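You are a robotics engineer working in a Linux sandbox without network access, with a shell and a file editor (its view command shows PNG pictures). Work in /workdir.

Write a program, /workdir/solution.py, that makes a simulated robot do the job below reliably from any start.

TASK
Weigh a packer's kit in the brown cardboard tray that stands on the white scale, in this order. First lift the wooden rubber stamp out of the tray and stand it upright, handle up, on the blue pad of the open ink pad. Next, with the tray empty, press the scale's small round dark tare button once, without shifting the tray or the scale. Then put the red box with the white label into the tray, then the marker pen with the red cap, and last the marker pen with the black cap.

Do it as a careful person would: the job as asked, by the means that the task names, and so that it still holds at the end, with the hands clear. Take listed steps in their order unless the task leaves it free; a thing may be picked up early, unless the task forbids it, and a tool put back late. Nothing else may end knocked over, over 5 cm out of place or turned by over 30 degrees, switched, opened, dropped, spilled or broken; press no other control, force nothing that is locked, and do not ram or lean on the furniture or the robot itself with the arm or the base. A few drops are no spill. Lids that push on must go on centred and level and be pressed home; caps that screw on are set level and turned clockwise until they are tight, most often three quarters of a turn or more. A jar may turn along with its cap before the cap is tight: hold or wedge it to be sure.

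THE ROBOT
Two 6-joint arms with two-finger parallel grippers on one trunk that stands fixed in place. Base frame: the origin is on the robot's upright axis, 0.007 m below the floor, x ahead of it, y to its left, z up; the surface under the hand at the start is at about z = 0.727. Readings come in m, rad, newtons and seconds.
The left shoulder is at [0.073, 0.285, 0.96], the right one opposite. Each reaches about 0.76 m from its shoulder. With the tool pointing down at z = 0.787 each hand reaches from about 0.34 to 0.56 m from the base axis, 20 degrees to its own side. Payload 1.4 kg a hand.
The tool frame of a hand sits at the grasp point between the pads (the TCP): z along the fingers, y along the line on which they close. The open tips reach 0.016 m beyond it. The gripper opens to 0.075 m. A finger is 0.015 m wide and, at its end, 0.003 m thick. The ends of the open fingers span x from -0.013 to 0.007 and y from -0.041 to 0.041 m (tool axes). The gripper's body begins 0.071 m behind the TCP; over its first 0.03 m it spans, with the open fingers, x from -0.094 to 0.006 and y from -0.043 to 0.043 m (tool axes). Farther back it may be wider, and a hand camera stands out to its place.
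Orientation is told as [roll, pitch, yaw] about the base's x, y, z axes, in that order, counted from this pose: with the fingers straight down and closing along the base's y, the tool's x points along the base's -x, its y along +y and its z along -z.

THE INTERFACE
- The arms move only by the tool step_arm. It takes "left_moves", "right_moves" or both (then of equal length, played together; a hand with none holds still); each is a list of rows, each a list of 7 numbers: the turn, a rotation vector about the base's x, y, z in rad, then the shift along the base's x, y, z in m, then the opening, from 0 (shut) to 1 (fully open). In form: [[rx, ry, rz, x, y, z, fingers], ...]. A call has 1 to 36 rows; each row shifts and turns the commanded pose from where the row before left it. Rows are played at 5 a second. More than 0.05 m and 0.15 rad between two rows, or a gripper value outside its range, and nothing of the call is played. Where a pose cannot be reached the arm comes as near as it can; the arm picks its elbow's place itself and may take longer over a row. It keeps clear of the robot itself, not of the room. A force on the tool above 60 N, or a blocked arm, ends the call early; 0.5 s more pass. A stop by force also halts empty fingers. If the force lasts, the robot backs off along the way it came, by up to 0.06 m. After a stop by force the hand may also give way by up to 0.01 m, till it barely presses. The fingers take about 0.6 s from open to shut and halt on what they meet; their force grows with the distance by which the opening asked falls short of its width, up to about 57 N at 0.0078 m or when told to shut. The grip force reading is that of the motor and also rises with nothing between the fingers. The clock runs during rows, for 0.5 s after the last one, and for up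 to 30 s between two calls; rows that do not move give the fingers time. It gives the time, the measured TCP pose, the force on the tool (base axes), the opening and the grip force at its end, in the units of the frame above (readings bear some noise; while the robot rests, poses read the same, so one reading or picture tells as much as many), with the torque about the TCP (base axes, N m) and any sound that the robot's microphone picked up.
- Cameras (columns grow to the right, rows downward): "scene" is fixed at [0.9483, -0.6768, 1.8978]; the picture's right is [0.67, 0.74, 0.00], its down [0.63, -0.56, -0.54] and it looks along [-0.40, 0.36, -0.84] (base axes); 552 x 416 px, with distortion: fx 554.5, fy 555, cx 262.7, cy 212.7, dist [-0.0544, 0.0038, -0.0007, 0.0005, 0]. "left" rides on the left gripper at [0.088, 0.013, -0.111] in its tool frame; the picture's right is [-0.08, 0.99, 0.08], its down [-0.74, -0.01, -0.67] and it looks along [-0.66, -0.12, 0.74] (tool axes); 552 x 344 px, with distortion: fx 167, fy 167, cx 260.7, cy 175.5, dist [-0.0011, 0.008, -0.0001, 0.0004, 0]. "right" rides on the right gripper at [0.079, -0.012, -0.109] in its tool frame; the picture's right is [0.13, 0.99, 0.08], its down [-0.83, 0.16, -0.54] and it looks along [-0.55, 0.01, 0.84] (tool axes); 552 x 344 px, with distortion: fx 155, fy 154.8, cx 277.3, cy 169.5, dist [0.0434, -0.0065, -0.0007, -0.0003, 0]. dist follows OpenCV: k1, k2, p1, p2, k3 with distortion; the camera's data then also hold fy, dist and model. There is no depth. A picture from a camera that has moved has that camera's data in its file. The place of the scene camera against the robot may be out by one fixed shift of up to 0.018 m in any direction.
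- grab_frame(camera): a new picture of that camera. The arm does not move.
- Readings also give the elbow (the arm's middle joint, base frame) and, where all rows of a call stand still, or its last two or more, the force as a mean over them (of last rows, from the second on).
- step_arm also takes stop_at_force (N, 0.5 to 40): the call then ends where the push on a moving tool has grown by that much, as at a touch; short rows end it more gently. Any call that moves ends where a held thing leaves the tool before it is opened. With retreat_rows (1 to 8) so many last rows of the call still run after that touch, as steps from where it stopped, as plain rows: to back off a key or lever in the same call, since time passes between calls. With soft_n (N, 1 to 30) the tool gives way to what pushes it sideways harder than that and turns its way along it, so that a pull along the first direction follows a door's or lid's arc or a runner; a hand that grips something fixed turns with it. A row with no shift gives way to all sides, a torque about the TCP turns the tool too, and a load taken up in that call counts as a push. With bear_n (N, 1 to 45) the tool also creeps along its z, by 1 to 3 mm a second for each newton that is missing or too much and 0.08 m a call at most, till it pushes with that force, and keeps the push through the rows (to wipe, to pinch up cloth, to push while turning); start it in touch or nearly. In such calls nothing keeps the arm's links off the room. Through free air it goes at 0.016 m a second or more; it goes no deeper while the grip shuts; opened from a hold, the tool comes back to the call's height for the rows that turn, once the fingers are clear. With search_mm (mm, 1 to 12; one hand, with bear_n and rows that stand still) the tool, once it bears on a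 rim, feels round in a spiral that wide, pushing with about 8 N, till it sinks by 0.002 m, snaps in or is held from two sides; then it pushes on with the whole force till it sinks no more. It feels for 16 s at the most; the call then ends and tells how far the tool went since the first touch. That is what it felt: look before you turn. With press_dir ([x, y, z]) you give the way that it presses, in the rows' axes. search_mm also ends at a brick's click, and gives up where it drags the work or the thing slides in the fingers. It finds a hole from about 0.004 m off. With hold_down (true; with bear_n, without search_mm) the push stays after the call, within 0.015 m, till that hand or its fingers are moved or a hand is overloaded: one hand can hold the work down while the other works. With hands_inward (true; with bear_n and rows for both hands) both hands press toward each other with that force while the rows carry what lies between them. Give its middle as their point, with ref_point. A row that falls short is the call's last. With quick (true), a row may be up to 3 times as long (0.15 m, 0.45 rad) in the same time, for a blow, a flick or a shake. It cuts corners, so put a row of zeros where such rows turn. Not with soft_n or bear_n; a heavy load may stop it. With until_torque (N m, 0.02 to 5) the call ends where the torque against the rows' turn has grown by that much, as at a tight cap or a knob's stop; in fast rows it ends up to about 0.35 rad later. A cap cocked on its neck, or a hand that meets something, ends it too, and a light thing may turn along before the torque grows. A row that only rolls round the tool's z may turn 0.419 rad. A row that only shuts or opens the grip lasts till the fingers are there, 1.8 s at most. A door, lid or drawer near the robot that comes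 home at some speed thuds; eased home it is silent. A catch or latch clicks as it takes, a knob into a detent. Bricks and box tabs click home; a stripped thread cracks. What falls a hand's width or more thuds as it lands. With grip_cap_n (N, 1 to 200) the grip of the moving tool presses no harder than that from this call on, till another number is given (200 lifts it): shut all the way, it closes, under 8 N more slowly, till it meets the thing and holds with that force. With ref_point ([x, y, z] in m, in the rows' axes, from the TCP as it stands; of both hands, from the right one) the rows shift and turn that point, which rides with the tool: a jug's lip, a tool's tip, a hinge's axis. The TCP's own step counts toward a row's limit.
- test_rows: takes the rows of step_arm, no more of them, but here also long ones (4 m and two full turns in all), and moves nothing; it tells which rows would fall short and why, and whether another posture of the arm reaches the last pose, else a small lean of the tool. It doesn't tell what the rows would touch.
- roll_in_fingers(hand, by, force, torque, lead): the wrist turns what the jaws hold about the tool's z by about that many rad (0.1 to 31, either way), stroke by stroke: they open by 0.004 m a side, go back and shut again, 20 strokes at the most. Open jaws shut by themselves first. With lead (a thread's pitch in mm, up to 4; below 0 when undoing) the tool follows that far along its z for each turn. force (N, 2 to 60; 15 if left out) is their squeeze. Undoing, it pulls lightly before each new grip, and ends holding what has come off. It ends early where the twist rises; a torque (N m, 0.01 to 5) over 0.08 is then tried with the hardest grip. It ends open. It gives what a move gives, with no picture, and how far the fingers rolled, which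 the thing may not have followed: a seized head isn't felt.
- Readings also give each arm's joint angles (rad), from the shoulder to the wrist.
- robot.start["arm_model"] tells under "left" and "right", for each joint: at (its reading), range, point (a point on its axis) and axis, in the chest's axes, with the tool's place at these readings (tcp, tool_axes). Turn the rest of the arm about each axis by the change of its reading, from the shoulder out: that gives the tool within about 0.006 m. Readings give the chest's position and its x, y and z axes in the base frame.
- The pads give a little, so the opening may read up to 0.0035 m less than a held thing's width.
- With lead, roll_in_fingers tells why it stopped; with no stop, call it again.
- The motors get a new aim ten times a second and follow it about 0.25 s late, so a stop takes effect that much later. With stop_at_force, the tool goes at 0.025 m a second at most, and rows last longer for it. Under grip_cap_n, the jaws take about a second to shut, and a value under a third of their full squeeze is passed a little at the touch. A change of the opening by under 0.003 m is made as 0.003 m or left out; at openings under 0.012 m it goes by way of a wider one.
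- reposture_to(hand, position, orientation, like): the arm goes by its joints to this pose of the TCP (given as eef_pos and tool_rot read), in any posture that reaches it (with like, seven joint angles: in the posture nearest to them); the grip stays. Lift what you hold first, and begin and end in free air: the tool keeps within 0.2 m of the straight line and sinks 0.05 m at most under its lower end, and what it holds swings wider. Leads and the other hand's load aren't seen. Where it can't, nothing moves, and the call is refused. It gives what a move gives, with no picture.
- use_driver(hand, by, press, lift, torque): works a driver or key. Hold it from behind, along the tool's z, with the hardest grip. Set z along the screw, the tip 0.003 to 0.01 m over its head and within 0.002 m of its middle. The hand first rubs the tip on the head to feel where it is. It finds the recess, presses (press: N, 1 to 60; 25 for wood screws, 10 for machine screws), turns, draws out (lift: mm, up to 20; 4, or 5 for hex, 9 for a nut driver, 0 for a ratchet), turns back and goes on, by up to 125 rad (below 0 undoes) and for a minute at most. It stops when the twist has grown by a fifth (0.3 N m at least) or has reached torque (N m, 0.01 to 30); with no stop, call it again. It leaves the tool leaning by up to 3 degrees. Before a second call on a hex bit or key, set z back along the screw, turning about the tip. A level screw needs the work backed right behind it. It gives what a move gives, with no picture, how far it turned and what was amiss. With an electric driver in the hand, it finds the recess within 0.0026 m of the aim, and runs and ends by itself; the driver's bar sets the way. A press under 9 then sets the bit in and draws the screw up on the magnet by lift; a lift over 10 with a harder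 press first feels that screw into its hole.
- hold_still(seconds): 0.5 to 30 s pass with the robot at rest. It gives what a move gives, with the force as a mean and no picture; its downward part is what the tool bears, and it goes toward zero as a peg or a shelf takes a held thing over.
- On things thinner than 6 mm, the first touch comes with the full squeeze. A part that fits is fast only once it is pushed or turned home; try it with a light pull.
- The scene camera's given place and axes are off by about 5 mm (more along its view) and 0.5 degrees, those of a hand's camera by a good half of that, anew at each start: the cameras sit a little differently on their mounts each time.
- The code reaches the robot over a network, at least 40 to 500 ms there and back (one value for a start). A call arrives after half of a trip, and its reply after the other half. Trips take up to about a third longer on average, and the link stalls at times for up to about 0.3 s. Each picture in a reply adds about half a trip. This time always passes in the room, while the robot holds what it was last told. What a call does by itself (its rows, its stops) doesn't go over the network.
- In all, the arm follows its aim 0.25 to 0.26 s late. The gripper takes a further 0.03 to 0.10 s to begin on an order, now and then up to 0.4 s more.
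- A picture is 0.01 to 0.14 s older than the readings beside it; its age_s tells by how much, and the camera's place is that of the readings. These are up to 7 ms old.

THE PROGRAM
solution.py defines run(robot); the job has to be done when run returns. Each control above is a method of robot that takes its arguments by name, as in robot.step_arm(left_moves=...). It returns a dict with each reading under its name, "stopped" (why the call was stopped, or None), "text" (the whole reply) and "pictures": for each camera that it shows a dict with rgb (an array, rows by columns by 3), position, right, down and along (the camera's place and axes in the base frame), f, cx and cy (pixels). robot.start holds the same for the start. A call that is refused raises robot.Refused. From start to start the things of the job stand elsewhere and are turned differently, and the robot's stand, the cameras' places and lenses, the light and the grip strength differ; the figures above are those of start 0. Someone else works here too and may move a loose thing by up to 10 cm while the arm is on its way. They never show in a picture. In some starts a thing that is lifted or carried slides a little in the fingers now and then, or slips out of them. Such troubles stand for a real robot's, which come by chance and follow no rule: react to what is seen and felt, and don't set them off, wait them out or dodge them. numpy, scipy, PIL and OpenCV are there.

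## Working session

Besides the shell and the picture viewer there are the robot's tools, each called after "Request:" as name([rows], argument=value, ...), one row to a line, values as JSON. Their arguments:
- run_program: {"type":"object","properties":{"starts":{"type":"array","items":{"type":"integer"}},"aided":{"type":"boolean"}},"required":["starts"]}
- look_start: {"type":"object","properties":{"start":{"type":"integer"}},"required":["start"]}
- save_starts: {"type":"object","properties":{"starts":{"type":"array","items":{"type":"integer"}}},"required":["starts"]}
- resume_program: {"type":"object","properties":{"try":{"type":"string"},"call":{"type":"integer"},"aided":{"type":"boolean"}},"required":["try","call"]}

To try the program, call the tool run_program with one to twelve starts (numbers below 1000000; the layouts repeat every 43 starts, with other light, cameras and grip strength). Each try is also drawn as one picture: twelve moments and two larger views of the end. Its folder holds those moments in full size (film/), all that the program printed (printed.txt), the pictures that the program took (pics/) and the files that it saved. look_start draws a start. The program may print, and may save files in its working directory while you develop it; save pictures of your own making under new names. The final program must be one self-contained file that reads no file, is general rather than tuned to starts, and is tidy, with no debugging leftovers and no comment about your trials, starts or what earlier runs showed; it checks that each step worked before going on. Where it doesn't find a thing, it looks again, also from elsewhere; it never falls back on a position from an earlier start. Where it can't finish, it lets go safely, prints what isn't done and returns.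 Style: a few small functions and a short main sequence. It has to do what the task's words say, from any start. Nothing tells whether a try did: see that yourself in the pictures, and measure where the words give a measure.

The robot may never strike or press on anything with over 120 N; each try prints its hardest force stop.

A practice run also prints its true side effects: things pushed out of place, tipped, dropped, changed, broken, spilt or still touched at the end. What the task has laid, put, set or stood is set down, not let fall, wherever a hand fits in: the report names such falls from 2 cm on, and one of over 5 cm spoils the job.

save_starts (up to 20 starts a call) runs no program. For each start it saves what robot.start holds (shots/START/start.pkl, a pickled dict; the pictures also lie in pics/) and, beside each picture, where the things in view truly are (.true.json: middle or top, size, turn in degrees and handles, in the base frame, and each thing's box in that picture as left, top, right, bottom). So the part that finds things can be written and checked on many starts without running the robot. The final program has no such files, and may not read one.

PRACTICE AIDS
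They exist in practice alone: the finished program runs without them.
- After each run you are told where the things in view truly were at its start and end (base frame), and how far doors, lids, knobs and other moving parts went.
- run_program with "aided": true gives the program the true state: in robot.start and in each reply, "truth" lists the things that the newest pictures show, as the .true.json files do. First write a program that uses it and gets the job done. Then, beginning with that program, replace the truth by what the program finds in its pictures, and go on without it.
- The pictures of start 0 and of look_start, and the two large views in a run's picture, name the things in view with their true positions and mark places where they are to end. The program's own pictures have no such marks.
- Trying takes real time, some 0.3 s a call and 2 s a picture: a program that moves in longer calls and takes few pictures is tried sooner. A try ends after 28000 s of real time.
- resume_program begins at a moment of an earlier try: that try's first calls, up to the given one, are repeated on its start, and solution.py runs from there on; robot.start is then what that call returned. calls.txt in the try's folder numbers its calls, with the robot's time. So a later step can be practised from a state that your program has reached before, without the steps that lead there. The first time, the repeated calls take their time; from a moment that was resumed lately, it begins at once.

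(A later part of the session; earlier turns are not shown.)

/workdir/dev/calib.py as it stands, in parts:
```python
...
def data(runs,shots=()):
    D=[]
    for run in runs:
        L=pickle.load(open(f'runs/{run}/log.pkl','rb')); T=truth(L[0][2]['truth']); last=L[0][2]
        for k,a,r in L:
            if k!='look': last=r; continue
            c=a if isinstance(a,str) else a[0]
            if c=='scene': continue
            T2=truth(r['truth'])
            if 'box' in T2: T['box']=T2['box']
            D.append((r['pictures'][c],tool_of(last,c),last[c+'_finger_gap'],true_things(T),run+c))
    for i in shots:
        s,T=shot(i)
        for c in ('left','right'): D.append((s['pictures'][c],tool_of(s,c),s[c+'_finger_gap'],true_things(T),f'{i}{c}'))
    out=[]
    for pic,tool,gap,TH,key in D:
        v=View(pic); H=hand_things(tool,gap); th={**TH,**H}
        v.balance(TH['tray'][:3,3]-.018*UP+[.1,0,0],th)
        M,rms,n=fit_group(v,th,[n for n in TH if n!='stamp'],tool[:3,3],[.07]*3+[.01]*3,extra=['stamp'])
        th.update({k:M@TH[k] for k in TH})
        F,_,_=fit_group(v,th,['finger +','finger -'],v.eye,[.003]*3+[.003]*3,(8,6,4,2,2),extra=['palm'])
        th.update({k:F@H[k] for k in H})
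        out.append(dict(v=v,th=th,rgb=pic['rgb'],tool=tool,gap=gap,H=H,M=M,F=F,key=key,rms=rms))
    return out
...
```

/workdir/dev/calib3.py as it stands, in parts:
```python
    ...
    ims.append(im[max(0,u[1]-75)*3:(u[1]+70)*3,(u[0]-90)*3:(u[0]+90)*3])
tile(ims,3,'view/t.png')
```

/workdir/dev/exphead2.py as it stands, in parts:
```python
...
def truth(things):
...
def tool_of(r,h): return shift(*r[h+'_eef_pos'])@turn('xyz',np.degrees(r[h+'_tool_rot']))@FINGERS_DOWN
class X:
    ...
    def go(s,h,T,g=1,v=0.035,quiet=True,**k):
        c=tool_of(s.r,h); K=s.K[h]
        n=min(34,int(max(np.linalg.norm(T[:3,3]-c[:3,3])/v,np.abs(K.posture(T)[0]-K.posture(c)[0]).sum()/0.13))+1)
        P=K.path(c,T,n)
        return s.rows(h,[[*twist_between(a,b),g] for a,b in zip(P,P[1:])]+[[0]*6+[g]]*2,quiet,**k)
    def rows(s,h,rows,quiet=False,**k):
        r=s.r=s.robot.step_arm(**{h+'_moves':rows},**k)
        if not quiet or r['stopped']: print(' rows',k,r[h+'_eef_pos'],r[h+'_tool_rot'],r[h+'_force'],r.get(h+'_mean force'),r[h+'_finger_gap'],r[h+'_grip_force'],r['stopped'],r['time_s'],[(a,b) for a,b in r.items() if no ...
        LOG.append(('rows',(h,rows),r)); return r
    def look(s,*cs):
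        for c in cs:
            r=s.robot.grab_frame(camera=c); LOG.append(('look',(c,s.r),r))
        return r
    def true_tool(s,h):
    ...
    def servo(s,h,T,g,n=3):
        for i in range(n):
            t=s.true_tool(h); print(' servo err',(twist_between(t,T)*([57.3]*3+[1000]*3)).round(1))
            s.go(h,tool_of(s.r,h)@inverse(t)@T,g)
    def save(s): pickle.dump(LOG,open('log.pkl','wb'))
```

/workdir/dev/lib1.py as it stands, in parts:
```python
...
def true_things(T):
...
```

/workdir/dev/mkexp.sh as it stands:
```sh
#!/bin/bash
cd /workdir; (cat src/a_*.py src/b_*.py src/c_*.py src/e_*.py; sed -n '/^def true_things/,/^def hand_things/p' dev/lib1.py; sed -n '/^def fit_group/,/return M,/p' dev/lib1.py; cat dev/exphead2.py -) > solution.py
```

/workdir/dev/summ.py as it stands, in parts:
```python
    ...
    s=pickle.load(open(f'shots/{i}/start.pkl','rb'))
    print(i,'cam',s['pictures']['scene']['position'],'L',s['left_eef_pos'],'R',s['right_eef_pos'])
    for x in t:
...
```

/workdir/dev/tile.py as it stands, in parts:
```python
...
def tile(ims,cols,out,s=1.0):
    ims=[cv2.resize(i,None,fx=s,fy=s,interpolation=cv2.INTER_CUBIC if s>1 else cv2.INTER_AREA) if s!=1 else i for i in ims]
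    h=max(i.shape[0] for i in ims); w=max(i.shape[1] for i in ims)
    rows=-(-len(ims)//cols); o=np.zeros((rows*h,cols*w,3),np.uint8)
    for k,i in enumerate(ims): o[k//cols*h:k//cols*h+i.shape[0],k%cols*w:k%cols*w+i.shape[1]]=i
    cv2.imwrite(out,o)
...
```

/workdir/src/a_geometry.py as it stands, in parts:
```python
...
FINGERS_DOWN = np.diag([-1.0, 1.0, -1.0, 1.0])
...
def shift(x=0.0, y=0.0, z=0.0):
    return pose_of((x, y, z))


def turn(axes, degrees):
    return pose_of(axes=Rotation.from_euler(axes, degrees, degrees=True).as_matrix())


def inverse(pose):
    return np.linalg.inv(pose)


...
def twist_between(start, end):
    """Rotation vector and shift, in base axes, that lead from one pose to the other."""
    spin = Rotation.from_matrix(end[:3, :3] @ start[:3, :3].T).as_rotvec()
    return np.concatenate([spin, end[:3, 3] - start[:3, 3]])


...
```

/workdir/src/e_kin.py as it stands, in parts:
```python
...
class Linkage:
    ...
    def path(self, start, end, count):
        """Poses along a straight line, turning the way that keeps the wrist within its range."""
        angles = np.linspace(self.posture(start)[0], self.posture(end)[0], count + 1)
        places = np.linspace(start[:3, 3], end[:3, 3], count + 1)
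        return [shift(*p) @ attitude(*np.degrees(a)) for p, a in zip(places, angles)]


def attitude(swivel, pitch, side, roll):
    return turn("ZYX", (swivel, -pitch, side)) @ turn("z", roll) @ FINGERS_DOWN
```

```bash
cd /workdir; sed -n '1,54p' runs/007_start16/printed.txt | cut -c1-190
```

```text
STAMP
 servo err [  0.9   1.5  -5.   14.3 -14.6 -37.4]
 servo err [  0.5   1.   -3.9  12.7 -13.8 -26.6]
 servo err [  0.4   0.8  -3.3  12.7 -12.4 -60.8]
 servo err [  1.3   0.9  -0.9   3.2  -3.9 -22.3]
 rows {'grip_cap_n': 20} [0.3856, -0.0575, 0.8092] [-0.003, 0.006, -0.679] [1.3, -1.2, -0.8] [0.4, -0.09, -0.2] 0.03 20.7 None 14.7 []
 rows {} [0.3846, -0.0559, 0.8213] [-0.003, 0.006, -0.679] [-0.9, 0.3, -0.5] None 0.03 19.8 None 16.0 [('left hand out of reach, approached as far as the arm can', 'row 2 (row 2: joint 4 at 
  TRUTH [('stamp', [0.395, -0.064, 0.788], 94.0, 0, None)]
 rows {} [0.3522, 0.1229, 0.867] [0.009, 0.007, 0.652] [3.8, -2.0, -1.4] [5.34, -2.9, -0.94] 0.0301 21.0 None 19.7 []
 servo err [  6.2  -4.4   1.5  -7.  -11.1 -73.6]
 servo err [-3.5  3.8 -0.4  0.6  4.  -3.6]
  TRUTH [('stamp', [0.365, 0.131, 0.77], 172.0, 4, None)]
 rows {} [0.3557, 0.1237, 0.7989] [0.014, -0.059, 0.679] [-3.0, 1.1, 3.2] [-2.55, 0.82, 3.72] 0.0301 20.9 None 25.2 []
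 rows {} [0.3557, 0.1238, 0.7988] [0.014, -0.059, 0.679] [-1.7, 0.2, 4.5] [-2.62, 0.96, 5.33] 0.0301 21.7 None 26.4 []
 rows {} [0.3558, 0.1237, 0.7987] [0.014, -0.059, 0.679] [-1.8, 1.2, 5.7] [-2.44, 0.96, 6.42] 0.0301 21.3 None 27.7 []
 rows {} [0.3568, 0.1242, 0.7976] [0.011, -0.059, 0.681] [-3.1, 1.2, 7.2] [-2.57, 1.35, 6.82] 0.0301 20.6 None 28.9 []
 rows {} [0.3571, 0.1238, 0.7971] [0.008, -0.061, 0.68] [-1.9, 1.4, 7.6] [-2.58, 1.16, 8.21] 0.0301 20.6 None 30.2 []
 rows {} [0.3575, 0.1239, 0.7969] [0.009, -0.059, 0.681] [-1.5, 1.5, 9.9] [-2.54, 1.43, 10.0] 0.0301 20.9 None 31.5 []
 rows {} [0.3573, 0.1236, 0.7969] [0.009, -0.06, 0.679] [-2.7, 1.8, 11.1] [-2.3, 1.45, 11.07] 0.0301 20.5 None 32.7 []
 rows {} [0.3575, 0.1238, 0.7968] [0.009, -0.06, 0.679] [-2.5, 1.4, 12.4] [-2.6, 1.18, 12.61] 0.0301 20.8 None 34.0 []
 rows {} [0.3573, 0.1234, 0.7967] [0.009, -0.06, 0.679] [-3.6, 3.0, 11.9] [-3.12, 1.72, 12.74] 0.0301 20.7 None 35.2 []
 rows {} [0.3574, 0.1235, 0.7966] [0.007, -0.057, 0.679] [-3.0, 1.8, 13.6] [-3.22, 2.13, 14.28] 0.0301 20.3 None 36.5 []
 rows {} [0.3575, 0.1235, 0.7965] [0.007, -0.057, 0.679] [-3.3, 1.6, 14.9] [-2.98, 2.09, 15.52] 0.0301 20.9 None 37.8 []
 rows {} [0.3571, 0.1241, 0.7979] [0.01, -0.056, 0.679] [1.0, -0.3, 0.6] [0.78, -0.39, 0.87] 0.0601 0.1 None 39.7 []
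 rows {} [0.3508, 0.1268, 0.8652] [0.04, -0.04, 0.677] [0.1, 0.2, -2.0] None 0.0601 0.1 None 41.4 []
  TRUTH [('stamp', [0.365, 0.132, 0.768], 172.0, 0, None)]
BUTTON
 servo err [  0.8  -0.2   0.2  -4.1   3.3 -24.7]
 servo err [ 0.2  0.2  0.2 -1.   1.  -8.8]
 servo err [-0.  -0.3 -0.2  0.8 -0.3  0.9]
 rows {} [0.2893, -0.1234, 0.7575] [0.03, 0.002, -0.693] [-0.2, 0.4, 1.6] [-0.06, -0.24, 2.09] 0.0 0.9 None 59.8 []
    -0.0 [0.1 0.9 8.4]
 rows {} [0.2891, -0.1233, 0.7561] [0.028, 0.001, -0.691] [-0.3, 0.5, 2.0] [-0.24, -0.31, 2.05] 0.0 0.3 None 61.5 []
    -0.0 [-0.   1.1  7.4]
 rows {} [0.2892, -0.1233, 0.7541] [0.03, 0.002, -0.693] [0.1, 0.1, 2.1] [0.01, -0.07, 1.93] 0.0 0.2 None 63.1 []
    -0.0 [0.4 1.1 5. ]
 rows {} [0.2894, -0.1234, 0.7522] [0.03, 0.002, -0.693] [-0.8, -0.4, 2.1] [0.19, -0.14, 2.75] 0.0 0.5 None 64.8 []
    0.0 [0.3 1.2 3. ]
 rows {} [0.2895, -0.1234, 0.7519] [0.03, 0.002, -0.693] [0.4, -1.1, 3.3] [-0.48, -0.3, 4.11] 0.0 0.6 None 66.4 []
    0.0003 [0.3 1.2 2.8]
 rows {} [0.2896, -0.1234, 0.7511] [0.028, 0.002, -0.693] [0.2, -0.8, 3.5] [-0.74, -0.75, 4.76] 0.0 0.5 None 68.1 [('heard', 'click')]
    0.001 [0.5 1.2 1.9]
 rows {} [0.2893, -0.1235, 0.7501] [0.028, 0.002, -0.693] [-1.5, -1.2, 5.7] [-0.74, -0.61, 6.67] 0.0 0.8 None 69.7 []
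    0.0016 [0.3 1.  1.1]
 rows {} [0.2893, -0.1235, 0.7496] [0.028, 0.002, -0.693] [-1.7, -2.0, 8.0] [-1.31, -0.88, 7.99] 0.0 0.9 None 71.5 []
    0.002 [0.1 1.2 0.8]
 rows {} [0.2896, -0.1237, 0.7495] [0.028, 0.002, -0.693] [-2.5, -1.2, 8.9] [-2.0, -1.43, 9.66] 0.0 0.8 None 73.2 []
    0.002 [-0.1  1.6  2.5]
 rows {} [0.2895, -0.1236, 0.7493] [0.028, 0.003, -0.693] [-1.9, -2.4, 12.0] [-2.13, -1.7, 11.22] 0.0 0.2 None 74.8 []
    0.002 [-0.3  1.8  2.7]
 rows {} [0.2893, -0.1232, 0.7492] [0.03, 0.003, -0.693] [-2.6, -2.8, 13.7] [-2.6, -2.22, 13.51] 0.0 0.7 None 76.4 []
    0.002 [0.6 1.  0.7]
 rows {} [0.2892, -0.1232, 0.749] [0.03, 0.007, -0.691] [-3.4, -2.7, 14.1] [-2.79, -2.85, 15.66] 0.0 0.9 None 78.1 []
    0.002 [0.5 0.9 1.3]
```

View /workdir/runs/007_start16/film.png

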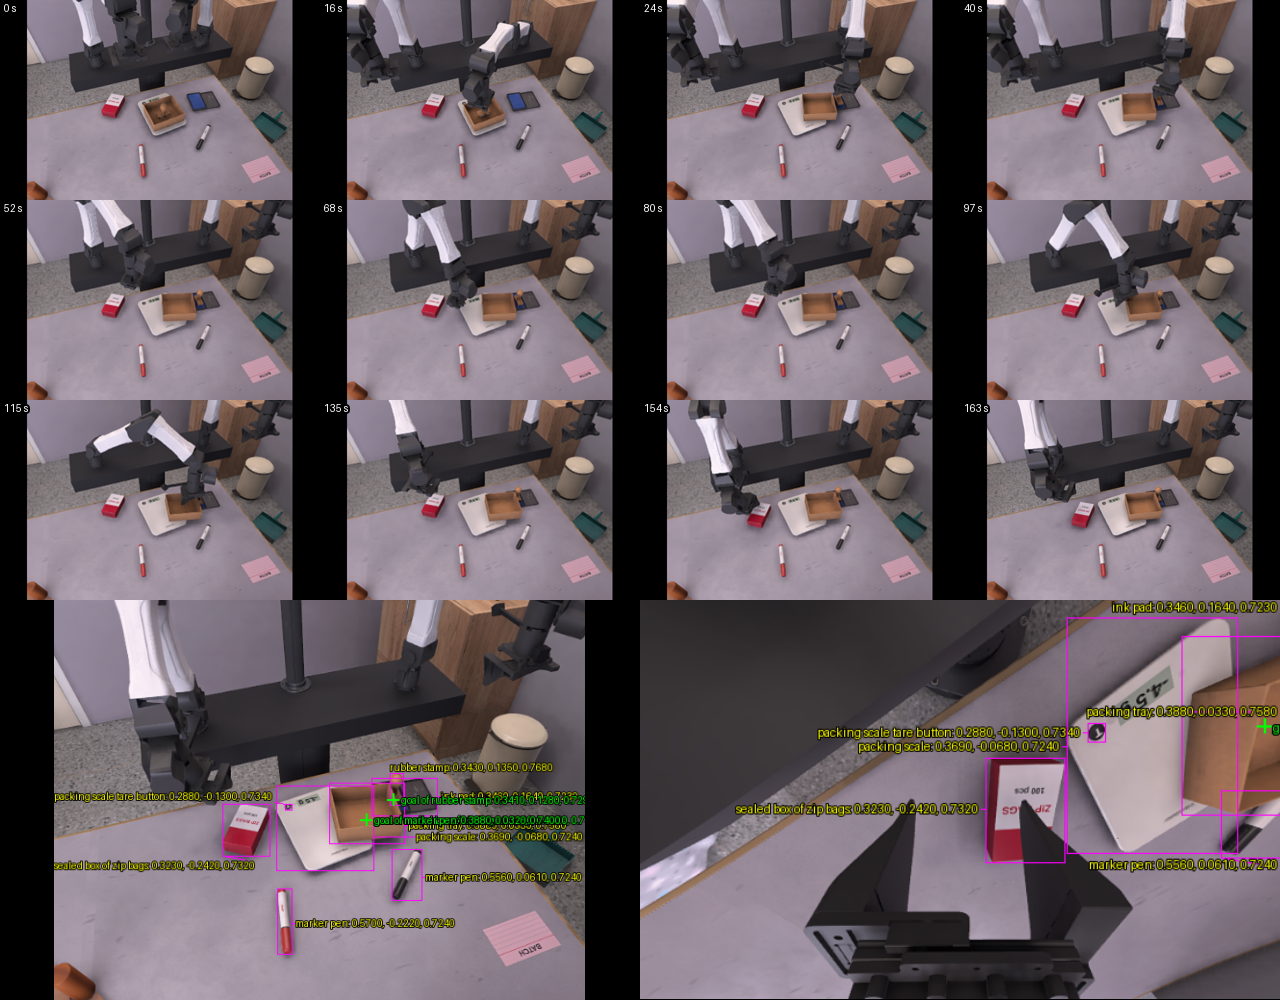

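```bash
cd /workdir; dev/mkexp.sh <<'E'
import re
def run(robot):
    x=X(robot); TH=x.TH
    park={'left':shift(.27,.42,.97)@FINGERS_DOWN,'right':shift(.27,-.42,.97)@FINGERS_DOWN}
    def tr(*ns):
        T=truth(x.look('scene')['truth'])
        print('  TRUTH',[(n,T[n].get('centre'),T[n].get('yaw'),T[n].get('tilt'),T[n].get('now')) for n in ns if n in T])
    x.go('left',park['left'])
    h='right'
    x.go(h,shift(.38,-.3,.88)@FINGERS_DOWN); c=tool_of(x.r,h)
    for y in (-.5,-.3,-.1,.0):
      for z in (.73,.8,.88):
        o=[]
        for pitch,a in ((0,0),(0,45),(0,90),(0,-90),(-15,0),(-15,90),(15,0)):
            T=shift(.34,y,z)@attitude(0,pitch,0,a); T2=shift(-.25)@T
            r=robot.test_rows(right_moves=[[*twist_between(c,T),1],[*twist_between(T,T2),1]]); t=r.get('right hand would fall short','')
            m=re.search(r'row 2: (.*?)short by ([\d.]+)',t)
            o.append('%s %.3f'%('B' if 'body' in m[1] else 'j',.09+float(m[2])) if m and not t.startswith('row 1') else '-')
        print(y,z,o)
    G=shift(*TH['stamp'][:3,3])@shift(z=.019)@FINGERS_DOWN@shift(x=.004)
    x.go(h,shift(z=.06)@G); x.servo(h,shift(z=.045)@G,1,2); x.servo(h,G,1,2)
    x.rows(h,[[0]*7]*3,grip_cap_n=20); x.look(h)
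    x.rows(h,[[0,0,0,0,0,.015,0]]*5+[[0]*7]*2); x.look(h); tr('stamp')
    TH.pop('stamp'); P=shift(.48,-.42,G[2,3]-.022)@FINGERS_DOWN
    x.go(h,shift(z=.095)@P,0,quiet=False); tr('stamp'); x.go(h,shift(z=.03)@P,0)
    x.rows(h,[[0,0,0,0,0,-.005,0]]*14,stop_at_force=4); tr('stamp')
    x.rows(h,[[0]*6+[.8]]*3); x.rows(h,[[0,0,0,0,0,.02,.8]]*4); tr('stamp')
    print('WALL')
    TR=TH['tray']
    for z,a in ((.025,0),(.008,0),(.008,-90)):
        W=TR@turn('z',a)@shift(0,.02 if not a else 0,z+.016)@turn('z',-a)@FINGERS_DOWN; d=(TR@turn('z',a))[:3,1]
        x.go(h,shift(z=.08)@W,0); x.go(h,W,0); x.servo(h,W,0,1)
        x.rows(h,[[0,0,0,*(d*.014),0]]+[[0]*7]*2,True)
        for i in range(18):
            r=x.rows(h,[[0,0,0,*(d*.003),0]]+[[0]*7]*2,True); T=truth(x.look(h)['truth']); TH['tray']=true_things(T)['tray']
            moved=(TH['tray']-TR)[:3,3]@d*1000
            if moved>1.5: break
        print(z,a,'   tool in tray',((inverse(TH['tray'])@x.true_tool(h))[:3,3]*1000).round(1),'moved %.1f'%moved)
        TR=TH['tray']
        x.rows(h,[[0,0,0,*(d*-.02),0]]+[[0,0,0,0,0,.02,0]]*5,True)
    print('BOX')
    G=max([TH['box']@turn('z',a)@shift(z=.0175-.002)@FINGERS_DOWN for a in (90,-90)],key=x.K[h].room)
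    x.go(h,shift(z=.1)@G); x.go(h,shift(z=.05)@G); TH['box']=true_things(truth(x.look(h)['truth']))['box']
    G=max([TH['box']@turn('z',a)@shift(z=.0175-.002)@FINGERS_DOWN for a in (90,-90)],key=x.K[h].room)
    x.servo(h,shift(z=.028)@G,1,3); x.servo(h,G,1,2)
    x.rows(h,[[0]*7]*3,grip_cap_n=12); x.rows(h,[[0,0,0,0,0,.015,0]]*3+[[0]*7]*2); x.look(h); tr('box')
    x.rows(h,[[0,0,0,0,0,-.005,0]]*14,stop_at_force=5); x.look(h); tr('box')
    x.rows(h,[[0]*6+[1]]*3); x.rows(h,[[0,0,0,0,0,.02,1]]*5); tr('box')
    x.save()
E
```

```text
(no output)
```

Request:
run_program(starts=[0], aided=true)

```text
start 0: the program ran to its end; ended at 115 s after 168 calls; force stops 1, the hardest at 60 N; side effects: none; picture: runs/008_start0/film.png
truly, at the start (base frame, m): rubber stamp middle [0.422, -0.249, 0.788], turned 85.0 degrees; ink pad top [0.493, -0.004, 0.741], turned 35.0 degrees; packing scale tare button middle [0.306, -0.295, 0.746], slid to -0.0 (shut 0.0, open 0.002); sealed box of zip bags middle [0.337, -0.469, 0.744], turned -38.0 degrees; packing tray middle [0.422, -0.249, 0.77], turned 85.0 degrees; marker pen middle [0.61, -0.459, 0.736], turned 92.0 degrees; marker pen middle [0.675, -0.068, 0.736], turned -72.0 degrees; packing scale middle [0.396, -0.247, 0.736], turned -95.0 degrees; ink pad middle [0.472, 0.026, 0.735], turned 35.0 degrees
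truly, at the end (base frame, m): rubber stamp middle [0.487, -0.418, 0.766], turned 75.0 degrees; ink pad top [0.493, -0.004, 0.741], turned 35.0 degrees; packing scale tare button middle [0.306, -0.295, 0.746], slid to -0.0 (shut 0.0, open 0.002); sealed box of zip bags middle [0.349, -0.482, 0.744], turned -38.0 degrees; packing tray middle [0.412, -0.254, 0.77], turned 87.0 degrees; marker pen middle [0.61, -0.459, 0.736], turned 92.0 degrees; marker pen middle [0.675, -0.068, 0.736], turned -72.0 degrees; packing scale middle [0.396, -0.247, 0.736], turned -95.0 degrees; wooden bench dog middle [0.581, -0.676, 0.75], turned 84.0 degrees; empty zip bag middle [0.669, -0.69, 0.731]; empty zip bag middle [0.679, -0.681, 0.732]; empty zip bag middle [0.676, -0.689, 0.733]; empty zip bag middle [0.686, -0.686, 0.734]; empty zip bag middle [0.7, -0.674, 0.732]
truly, parts that move: packing scale tare button slides from 0 (shut) to 2 (open) mm: -0 at the start, -0 to -0 on the way, -0 at the end
, -0.3] None 0.0294 17.1 stopped in row 5 (right hand): the force on the tool changed by as much as was asked; the commanded pose now lies on the row's line, as far along as the tool got 44.4 []
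  TRUTH [('stamp', [0.486, -0.417, 0.788], 81.0, 2, None)]
 rows {} [0.4795, -0.4191, 0.803] [0.007, 0.011, 0.0] [-4.9, 1.2, -0.4] [-5.45, 1.19, -0.38] 0.0606 0.0 None 46.1 []
 rows {} [0.4782, -0.4195, 0.8757] [0.012, 0.026, -0.002] [-6.6, 1.9, -2.4] None 0.0606 0.2 None 47.6 []
  TRUTH [('stamp', [0.487, -0.418, 0.766], 75.0, 0, None)]
WALL
 servo err [-1.3 -0.3  5.   0.   4.9 -8.6]
0.025 0    tool in tray [-0.8 51.8 33.2] moved 3.1
 servo err [-0.5 -0.2  4.  -3.3  3.4 -3.1]
0.008 0    tool in tray [-2.8 22.6 21.2] moved 7.1
 servo err [-0.7 -0.5  4.7 -1.8  2.3 -2.8]
0.008 -90    tool in tray [ 8.2  3.1 21.1] moved 2.0
BOX
 servo err [ -3.7   0.3   4.3  -0.9   1.2 -24.1]
 servo err [ 1.9  0.2  0.9  0.1 -0.   1.1]
 servo err [ 0.7 -0.7 -1.   2.3 -2.7  2.4]
 servo err [  0.2  -0.1  -0.3  -1.2   0.2 -28. ]
 rows {} [0.3417, -0.4725, 0.7784] [-0.016, 0.018, 0.988] [1.1, -0.2, 2.5] None 0.0746 0.1 stopped in row 2 (right hand): the force on the tool passed its limit at 60 N (the readings are from after the stop); the commanded pose is now the measured one 98.5 [('stops so far', '1, the hardest at 60 N')]
 servo err [  0.2  -0.1  -0.3  -3.3   1.2 -18.1]
 rows {'grip_cap_n': 12} [0.3398, -0.4735, 0.7766] [-0.019, 0.024, 0.983] [-2.3, 3.3, 14.1] [-1.13, 2.27, 12.33] 0.007 2.0 None 106.2 [('stops so far', '1, the hardest at 60 N')]
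 rows {} [0.3337, -0.4712, 0.7993] [0.002, 0.028, 0.982] [0.3, -0.3, -0.9] [0.01, 1.01, -2.57] 0.0 0.0 None 107.9 [('stops so far', '1, the hardest at 60 N')]
  TRUTH [('box', [0.349, -0.482, 0.744], -38.0, 0, None)]
 rows {'stop_at_force': 5} [0.3406, -0.4734, 0.779] [-0.023, 0.019, 0.983] [-0.9, 0.6, 1.1] None 0.0 0.1 stopped in row 8 (right hand): the force on the tool changed by as much as was asked; the commanded pose now lies on the row's line, as far along as the tool got 110.8 [('stops so far', '1, the hardest at 60 N')]
  TRUTH [('box', [0.349, -0.482, 0.744], -38.0, 0, None)]
 rows {} [0.341, -0.4732, 0.7792] [-0.023, 0.019, 0.983] [-1.8, 1.0, 0.8] [-1.86, 0.85, 0.82] 0.0749 0.1 None 113.2 [('stops so far', '1, the hardest at 60 N')]
 rows {} [0.3389, -0.4721, 0.8734] [-0.01, 0.021, 0.983] [0.1, 0.4, -3.4] None 0.0749 0.1 None 114.9 [('stops so far', '1, the hardest at 60 N')]
  TRUTH [('box', [0.349, -0.482, 0.744], -38.0, 0, None)]
```

```bash
cd /workdir; sed -n '1,23p' runs/008_start0/printed.txt | cut -c1-170; python3 - <<'E'
import sys; sys.path.insert(0,'dev')
from lib1 import *
L=pickle.load(open('runs/008_start0/log.pkl','rb'))
ims=[];prev=None
for k,a,r in L:
    if k=='look' and a[0]=='right':
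        T=truth(r['truth']); s=a[1]; cur=(T.get('tray',{}).get('centre'),T.get('box',{}).get('centre'))
        if s['time_s']>48 and (cur!=prev or s['time_s']>88): print(s['time_s'],s['right_eef_pos'],cur)
        prev=cur
        im=r['pictures']['right']['rgb'][...,::-1].copy(); cv2.putText(im,str(s['time_s']),(130,50),0,.5,(0,255,255)); ims.append(im[30:290,120:440])
tile([ims[i] for i in (4,5,-9,-5,-4,-3)],3,'view/t.png',1.6)
E
```

```text
-0.5 0.73 ['-', 'B 0.182', 'j 0.336', 'B 0.183', '-', 'j 0.298', '-']
-0.5 0.8 ['-', 'B 0.182', 'j 0.336', '-', '-', 'j 0.298', '-']
-0.5 0.88 ['-', '-', 'j 0.336', '-', '-', 'j 0.298', '-']
-0.3 0.73 ['B 0.264', 'B 0.235', 'B 0.225', 'B 0.225', 'B 0.223', 'B 0.209', 'B 0.292']
-0.3 0.8 ['B 0.213', 'B 0.211', 'B 0.226', 'B 0.225', 'B 0.189', 'B 0.207', 'B 0.231']
-0.3 0.88 ['B 0.220', 'B 0.160', 'B 0.187', 'B 0.189', 'B 0.186', 'B 0.172', 'B 0.254']
-0.1 0.73 ['B 0.264', 'B 0.234', 'B 0.225', 'j 0.341', 'B 0.221', 'B 0.209', 'B 0.292']
-0.1 0.8 ['B 0.169', 'B 0.211', 'B 0.226', 'j 0.341', 'B 0.170', 'B 0.207', 'B 0.184']
-0.1 0.88 ['-', '-', '-', 'j 0.341', '-', 'B 0.131', '-']
0.0 0.73 ['B 0.264', 'B 0.234', 'B 0.225', '-', 'B 0.221', 'B 0.209', 'B 0.293']
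0.0 0.8 ['B 0.169', 'B 0.211', 'B 0.226', '-', 'B 0.170', 'B 0.207', 'B 0.184']
0.0 0.88 ['-', '-', '-', '-', '-', 'B 0.131', 'B 0.113']
 servo err [ -0.9  -0.9   4.9  -2.    5.5 -18.5]
 servo err [-0.   0.5  0.3 -2.8 -2.5 -1.6]
 servo err [  0.3  -0.1  -0.3  -0.2  -1.1 -43.6]
 servo err [-0.2  0.6 -0.4 -1.  -0.6 -2.5]
 rows {'grip_cap_n': 20} [0.4159, -0.2495, 0.8011] [-0.021, 0.0, 0.078] [1.9, 1.7, 0.8] [-0.75, 0.22, 0.58] 0.0294 17.0 None 35.5 []
 rows {} [0.4126, -0.2498, 0.8675] [-0.023, 0.025, 0.08] [0.0, -0.8, -3.1] [0.09, 0.29, -3.0] 0.0294 16.3 None 37.9 []
  TRUTH [('stamp', [0.418, -0.25, 0.854], 85.0, 1, None)]
 rows {} [0.4821, -0.4208, 0.89] [-0.009, -0.026, 0.0] [-7.5, 2.0, -1.6] [-8.65, 2.0, -1.44] 0.0294 16.7 None 40.7 []
  TRUTH [('stamp', [0.489, -0.419, 0.877], 81.0, 2, None)]
 rows {'stop_at_force': 4} [0.4797, -0.4193, 0.8015] [0.007, 0.007, -0.002] [-6.2, 1.5, -0.3] None 0.0294 17.1 stopped in row 5 (right hand): the force on the tool change
  TRUTH [('stamp', [0.486, -0.417, 0.788], 81.0, 2, None)]
63.7 [0.3722, -0.2399, 0.777] ([0.421, -0.249, 0.77], [0.337, -0.469, 0.744])
65.2 [0.3698, -0.2392, 0.7776] ([0.419, -0.248, 0.77], [0.337, -0.469, 0.744])
75.1 [0.3908, -0.2413, 0.7654] ([0.412, -0.246, 0.77], [0.337, -0.469, 0.744])
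84.9 [0.4117, -0.2294, 0.7654] ([0.412, -0.244, 0.77], [0.337, -0.469, 0.744])
91.5 [0.3404, -0.4693, 0.8117] ([0.412, -0.254, 0.77], [0.337, -0.469, 0.744])
91.5 [0.3404, -0.4693, 0.8117] ([0.412, -0.254, 0.77], [0.337, -0.469, 0.744])
93.7 [0.3392, -0.4701, 0.7876] ([0.412, -0.254, 0.77], [0.337, -0.469, 0.744])
95.4 [0.336, -0.4683, 0.7861] ([0.412, -0.254, 0.77], [0.337, -0.469, 0.744])
97.0 [0.3395, -0.4716, 0.7885] ([0.412, -0.254, 0.77], [0.337, -0.469, 0.744])
98.5 [0.3417, -0.4725, 0.7784] ([0.412, -0.254, 0.77], [0.337, -0.469, 0.744])
107.9 [0.3337, -0.4712, 0.7993] ([0.412, -0.254, 0.77], [0.349, -0.482, 0.744])
110.8 [0.3406, -0.4734, 0.779] ([0.412, -0.254, 0.77], [0.349, -0.482, 0.744])
```

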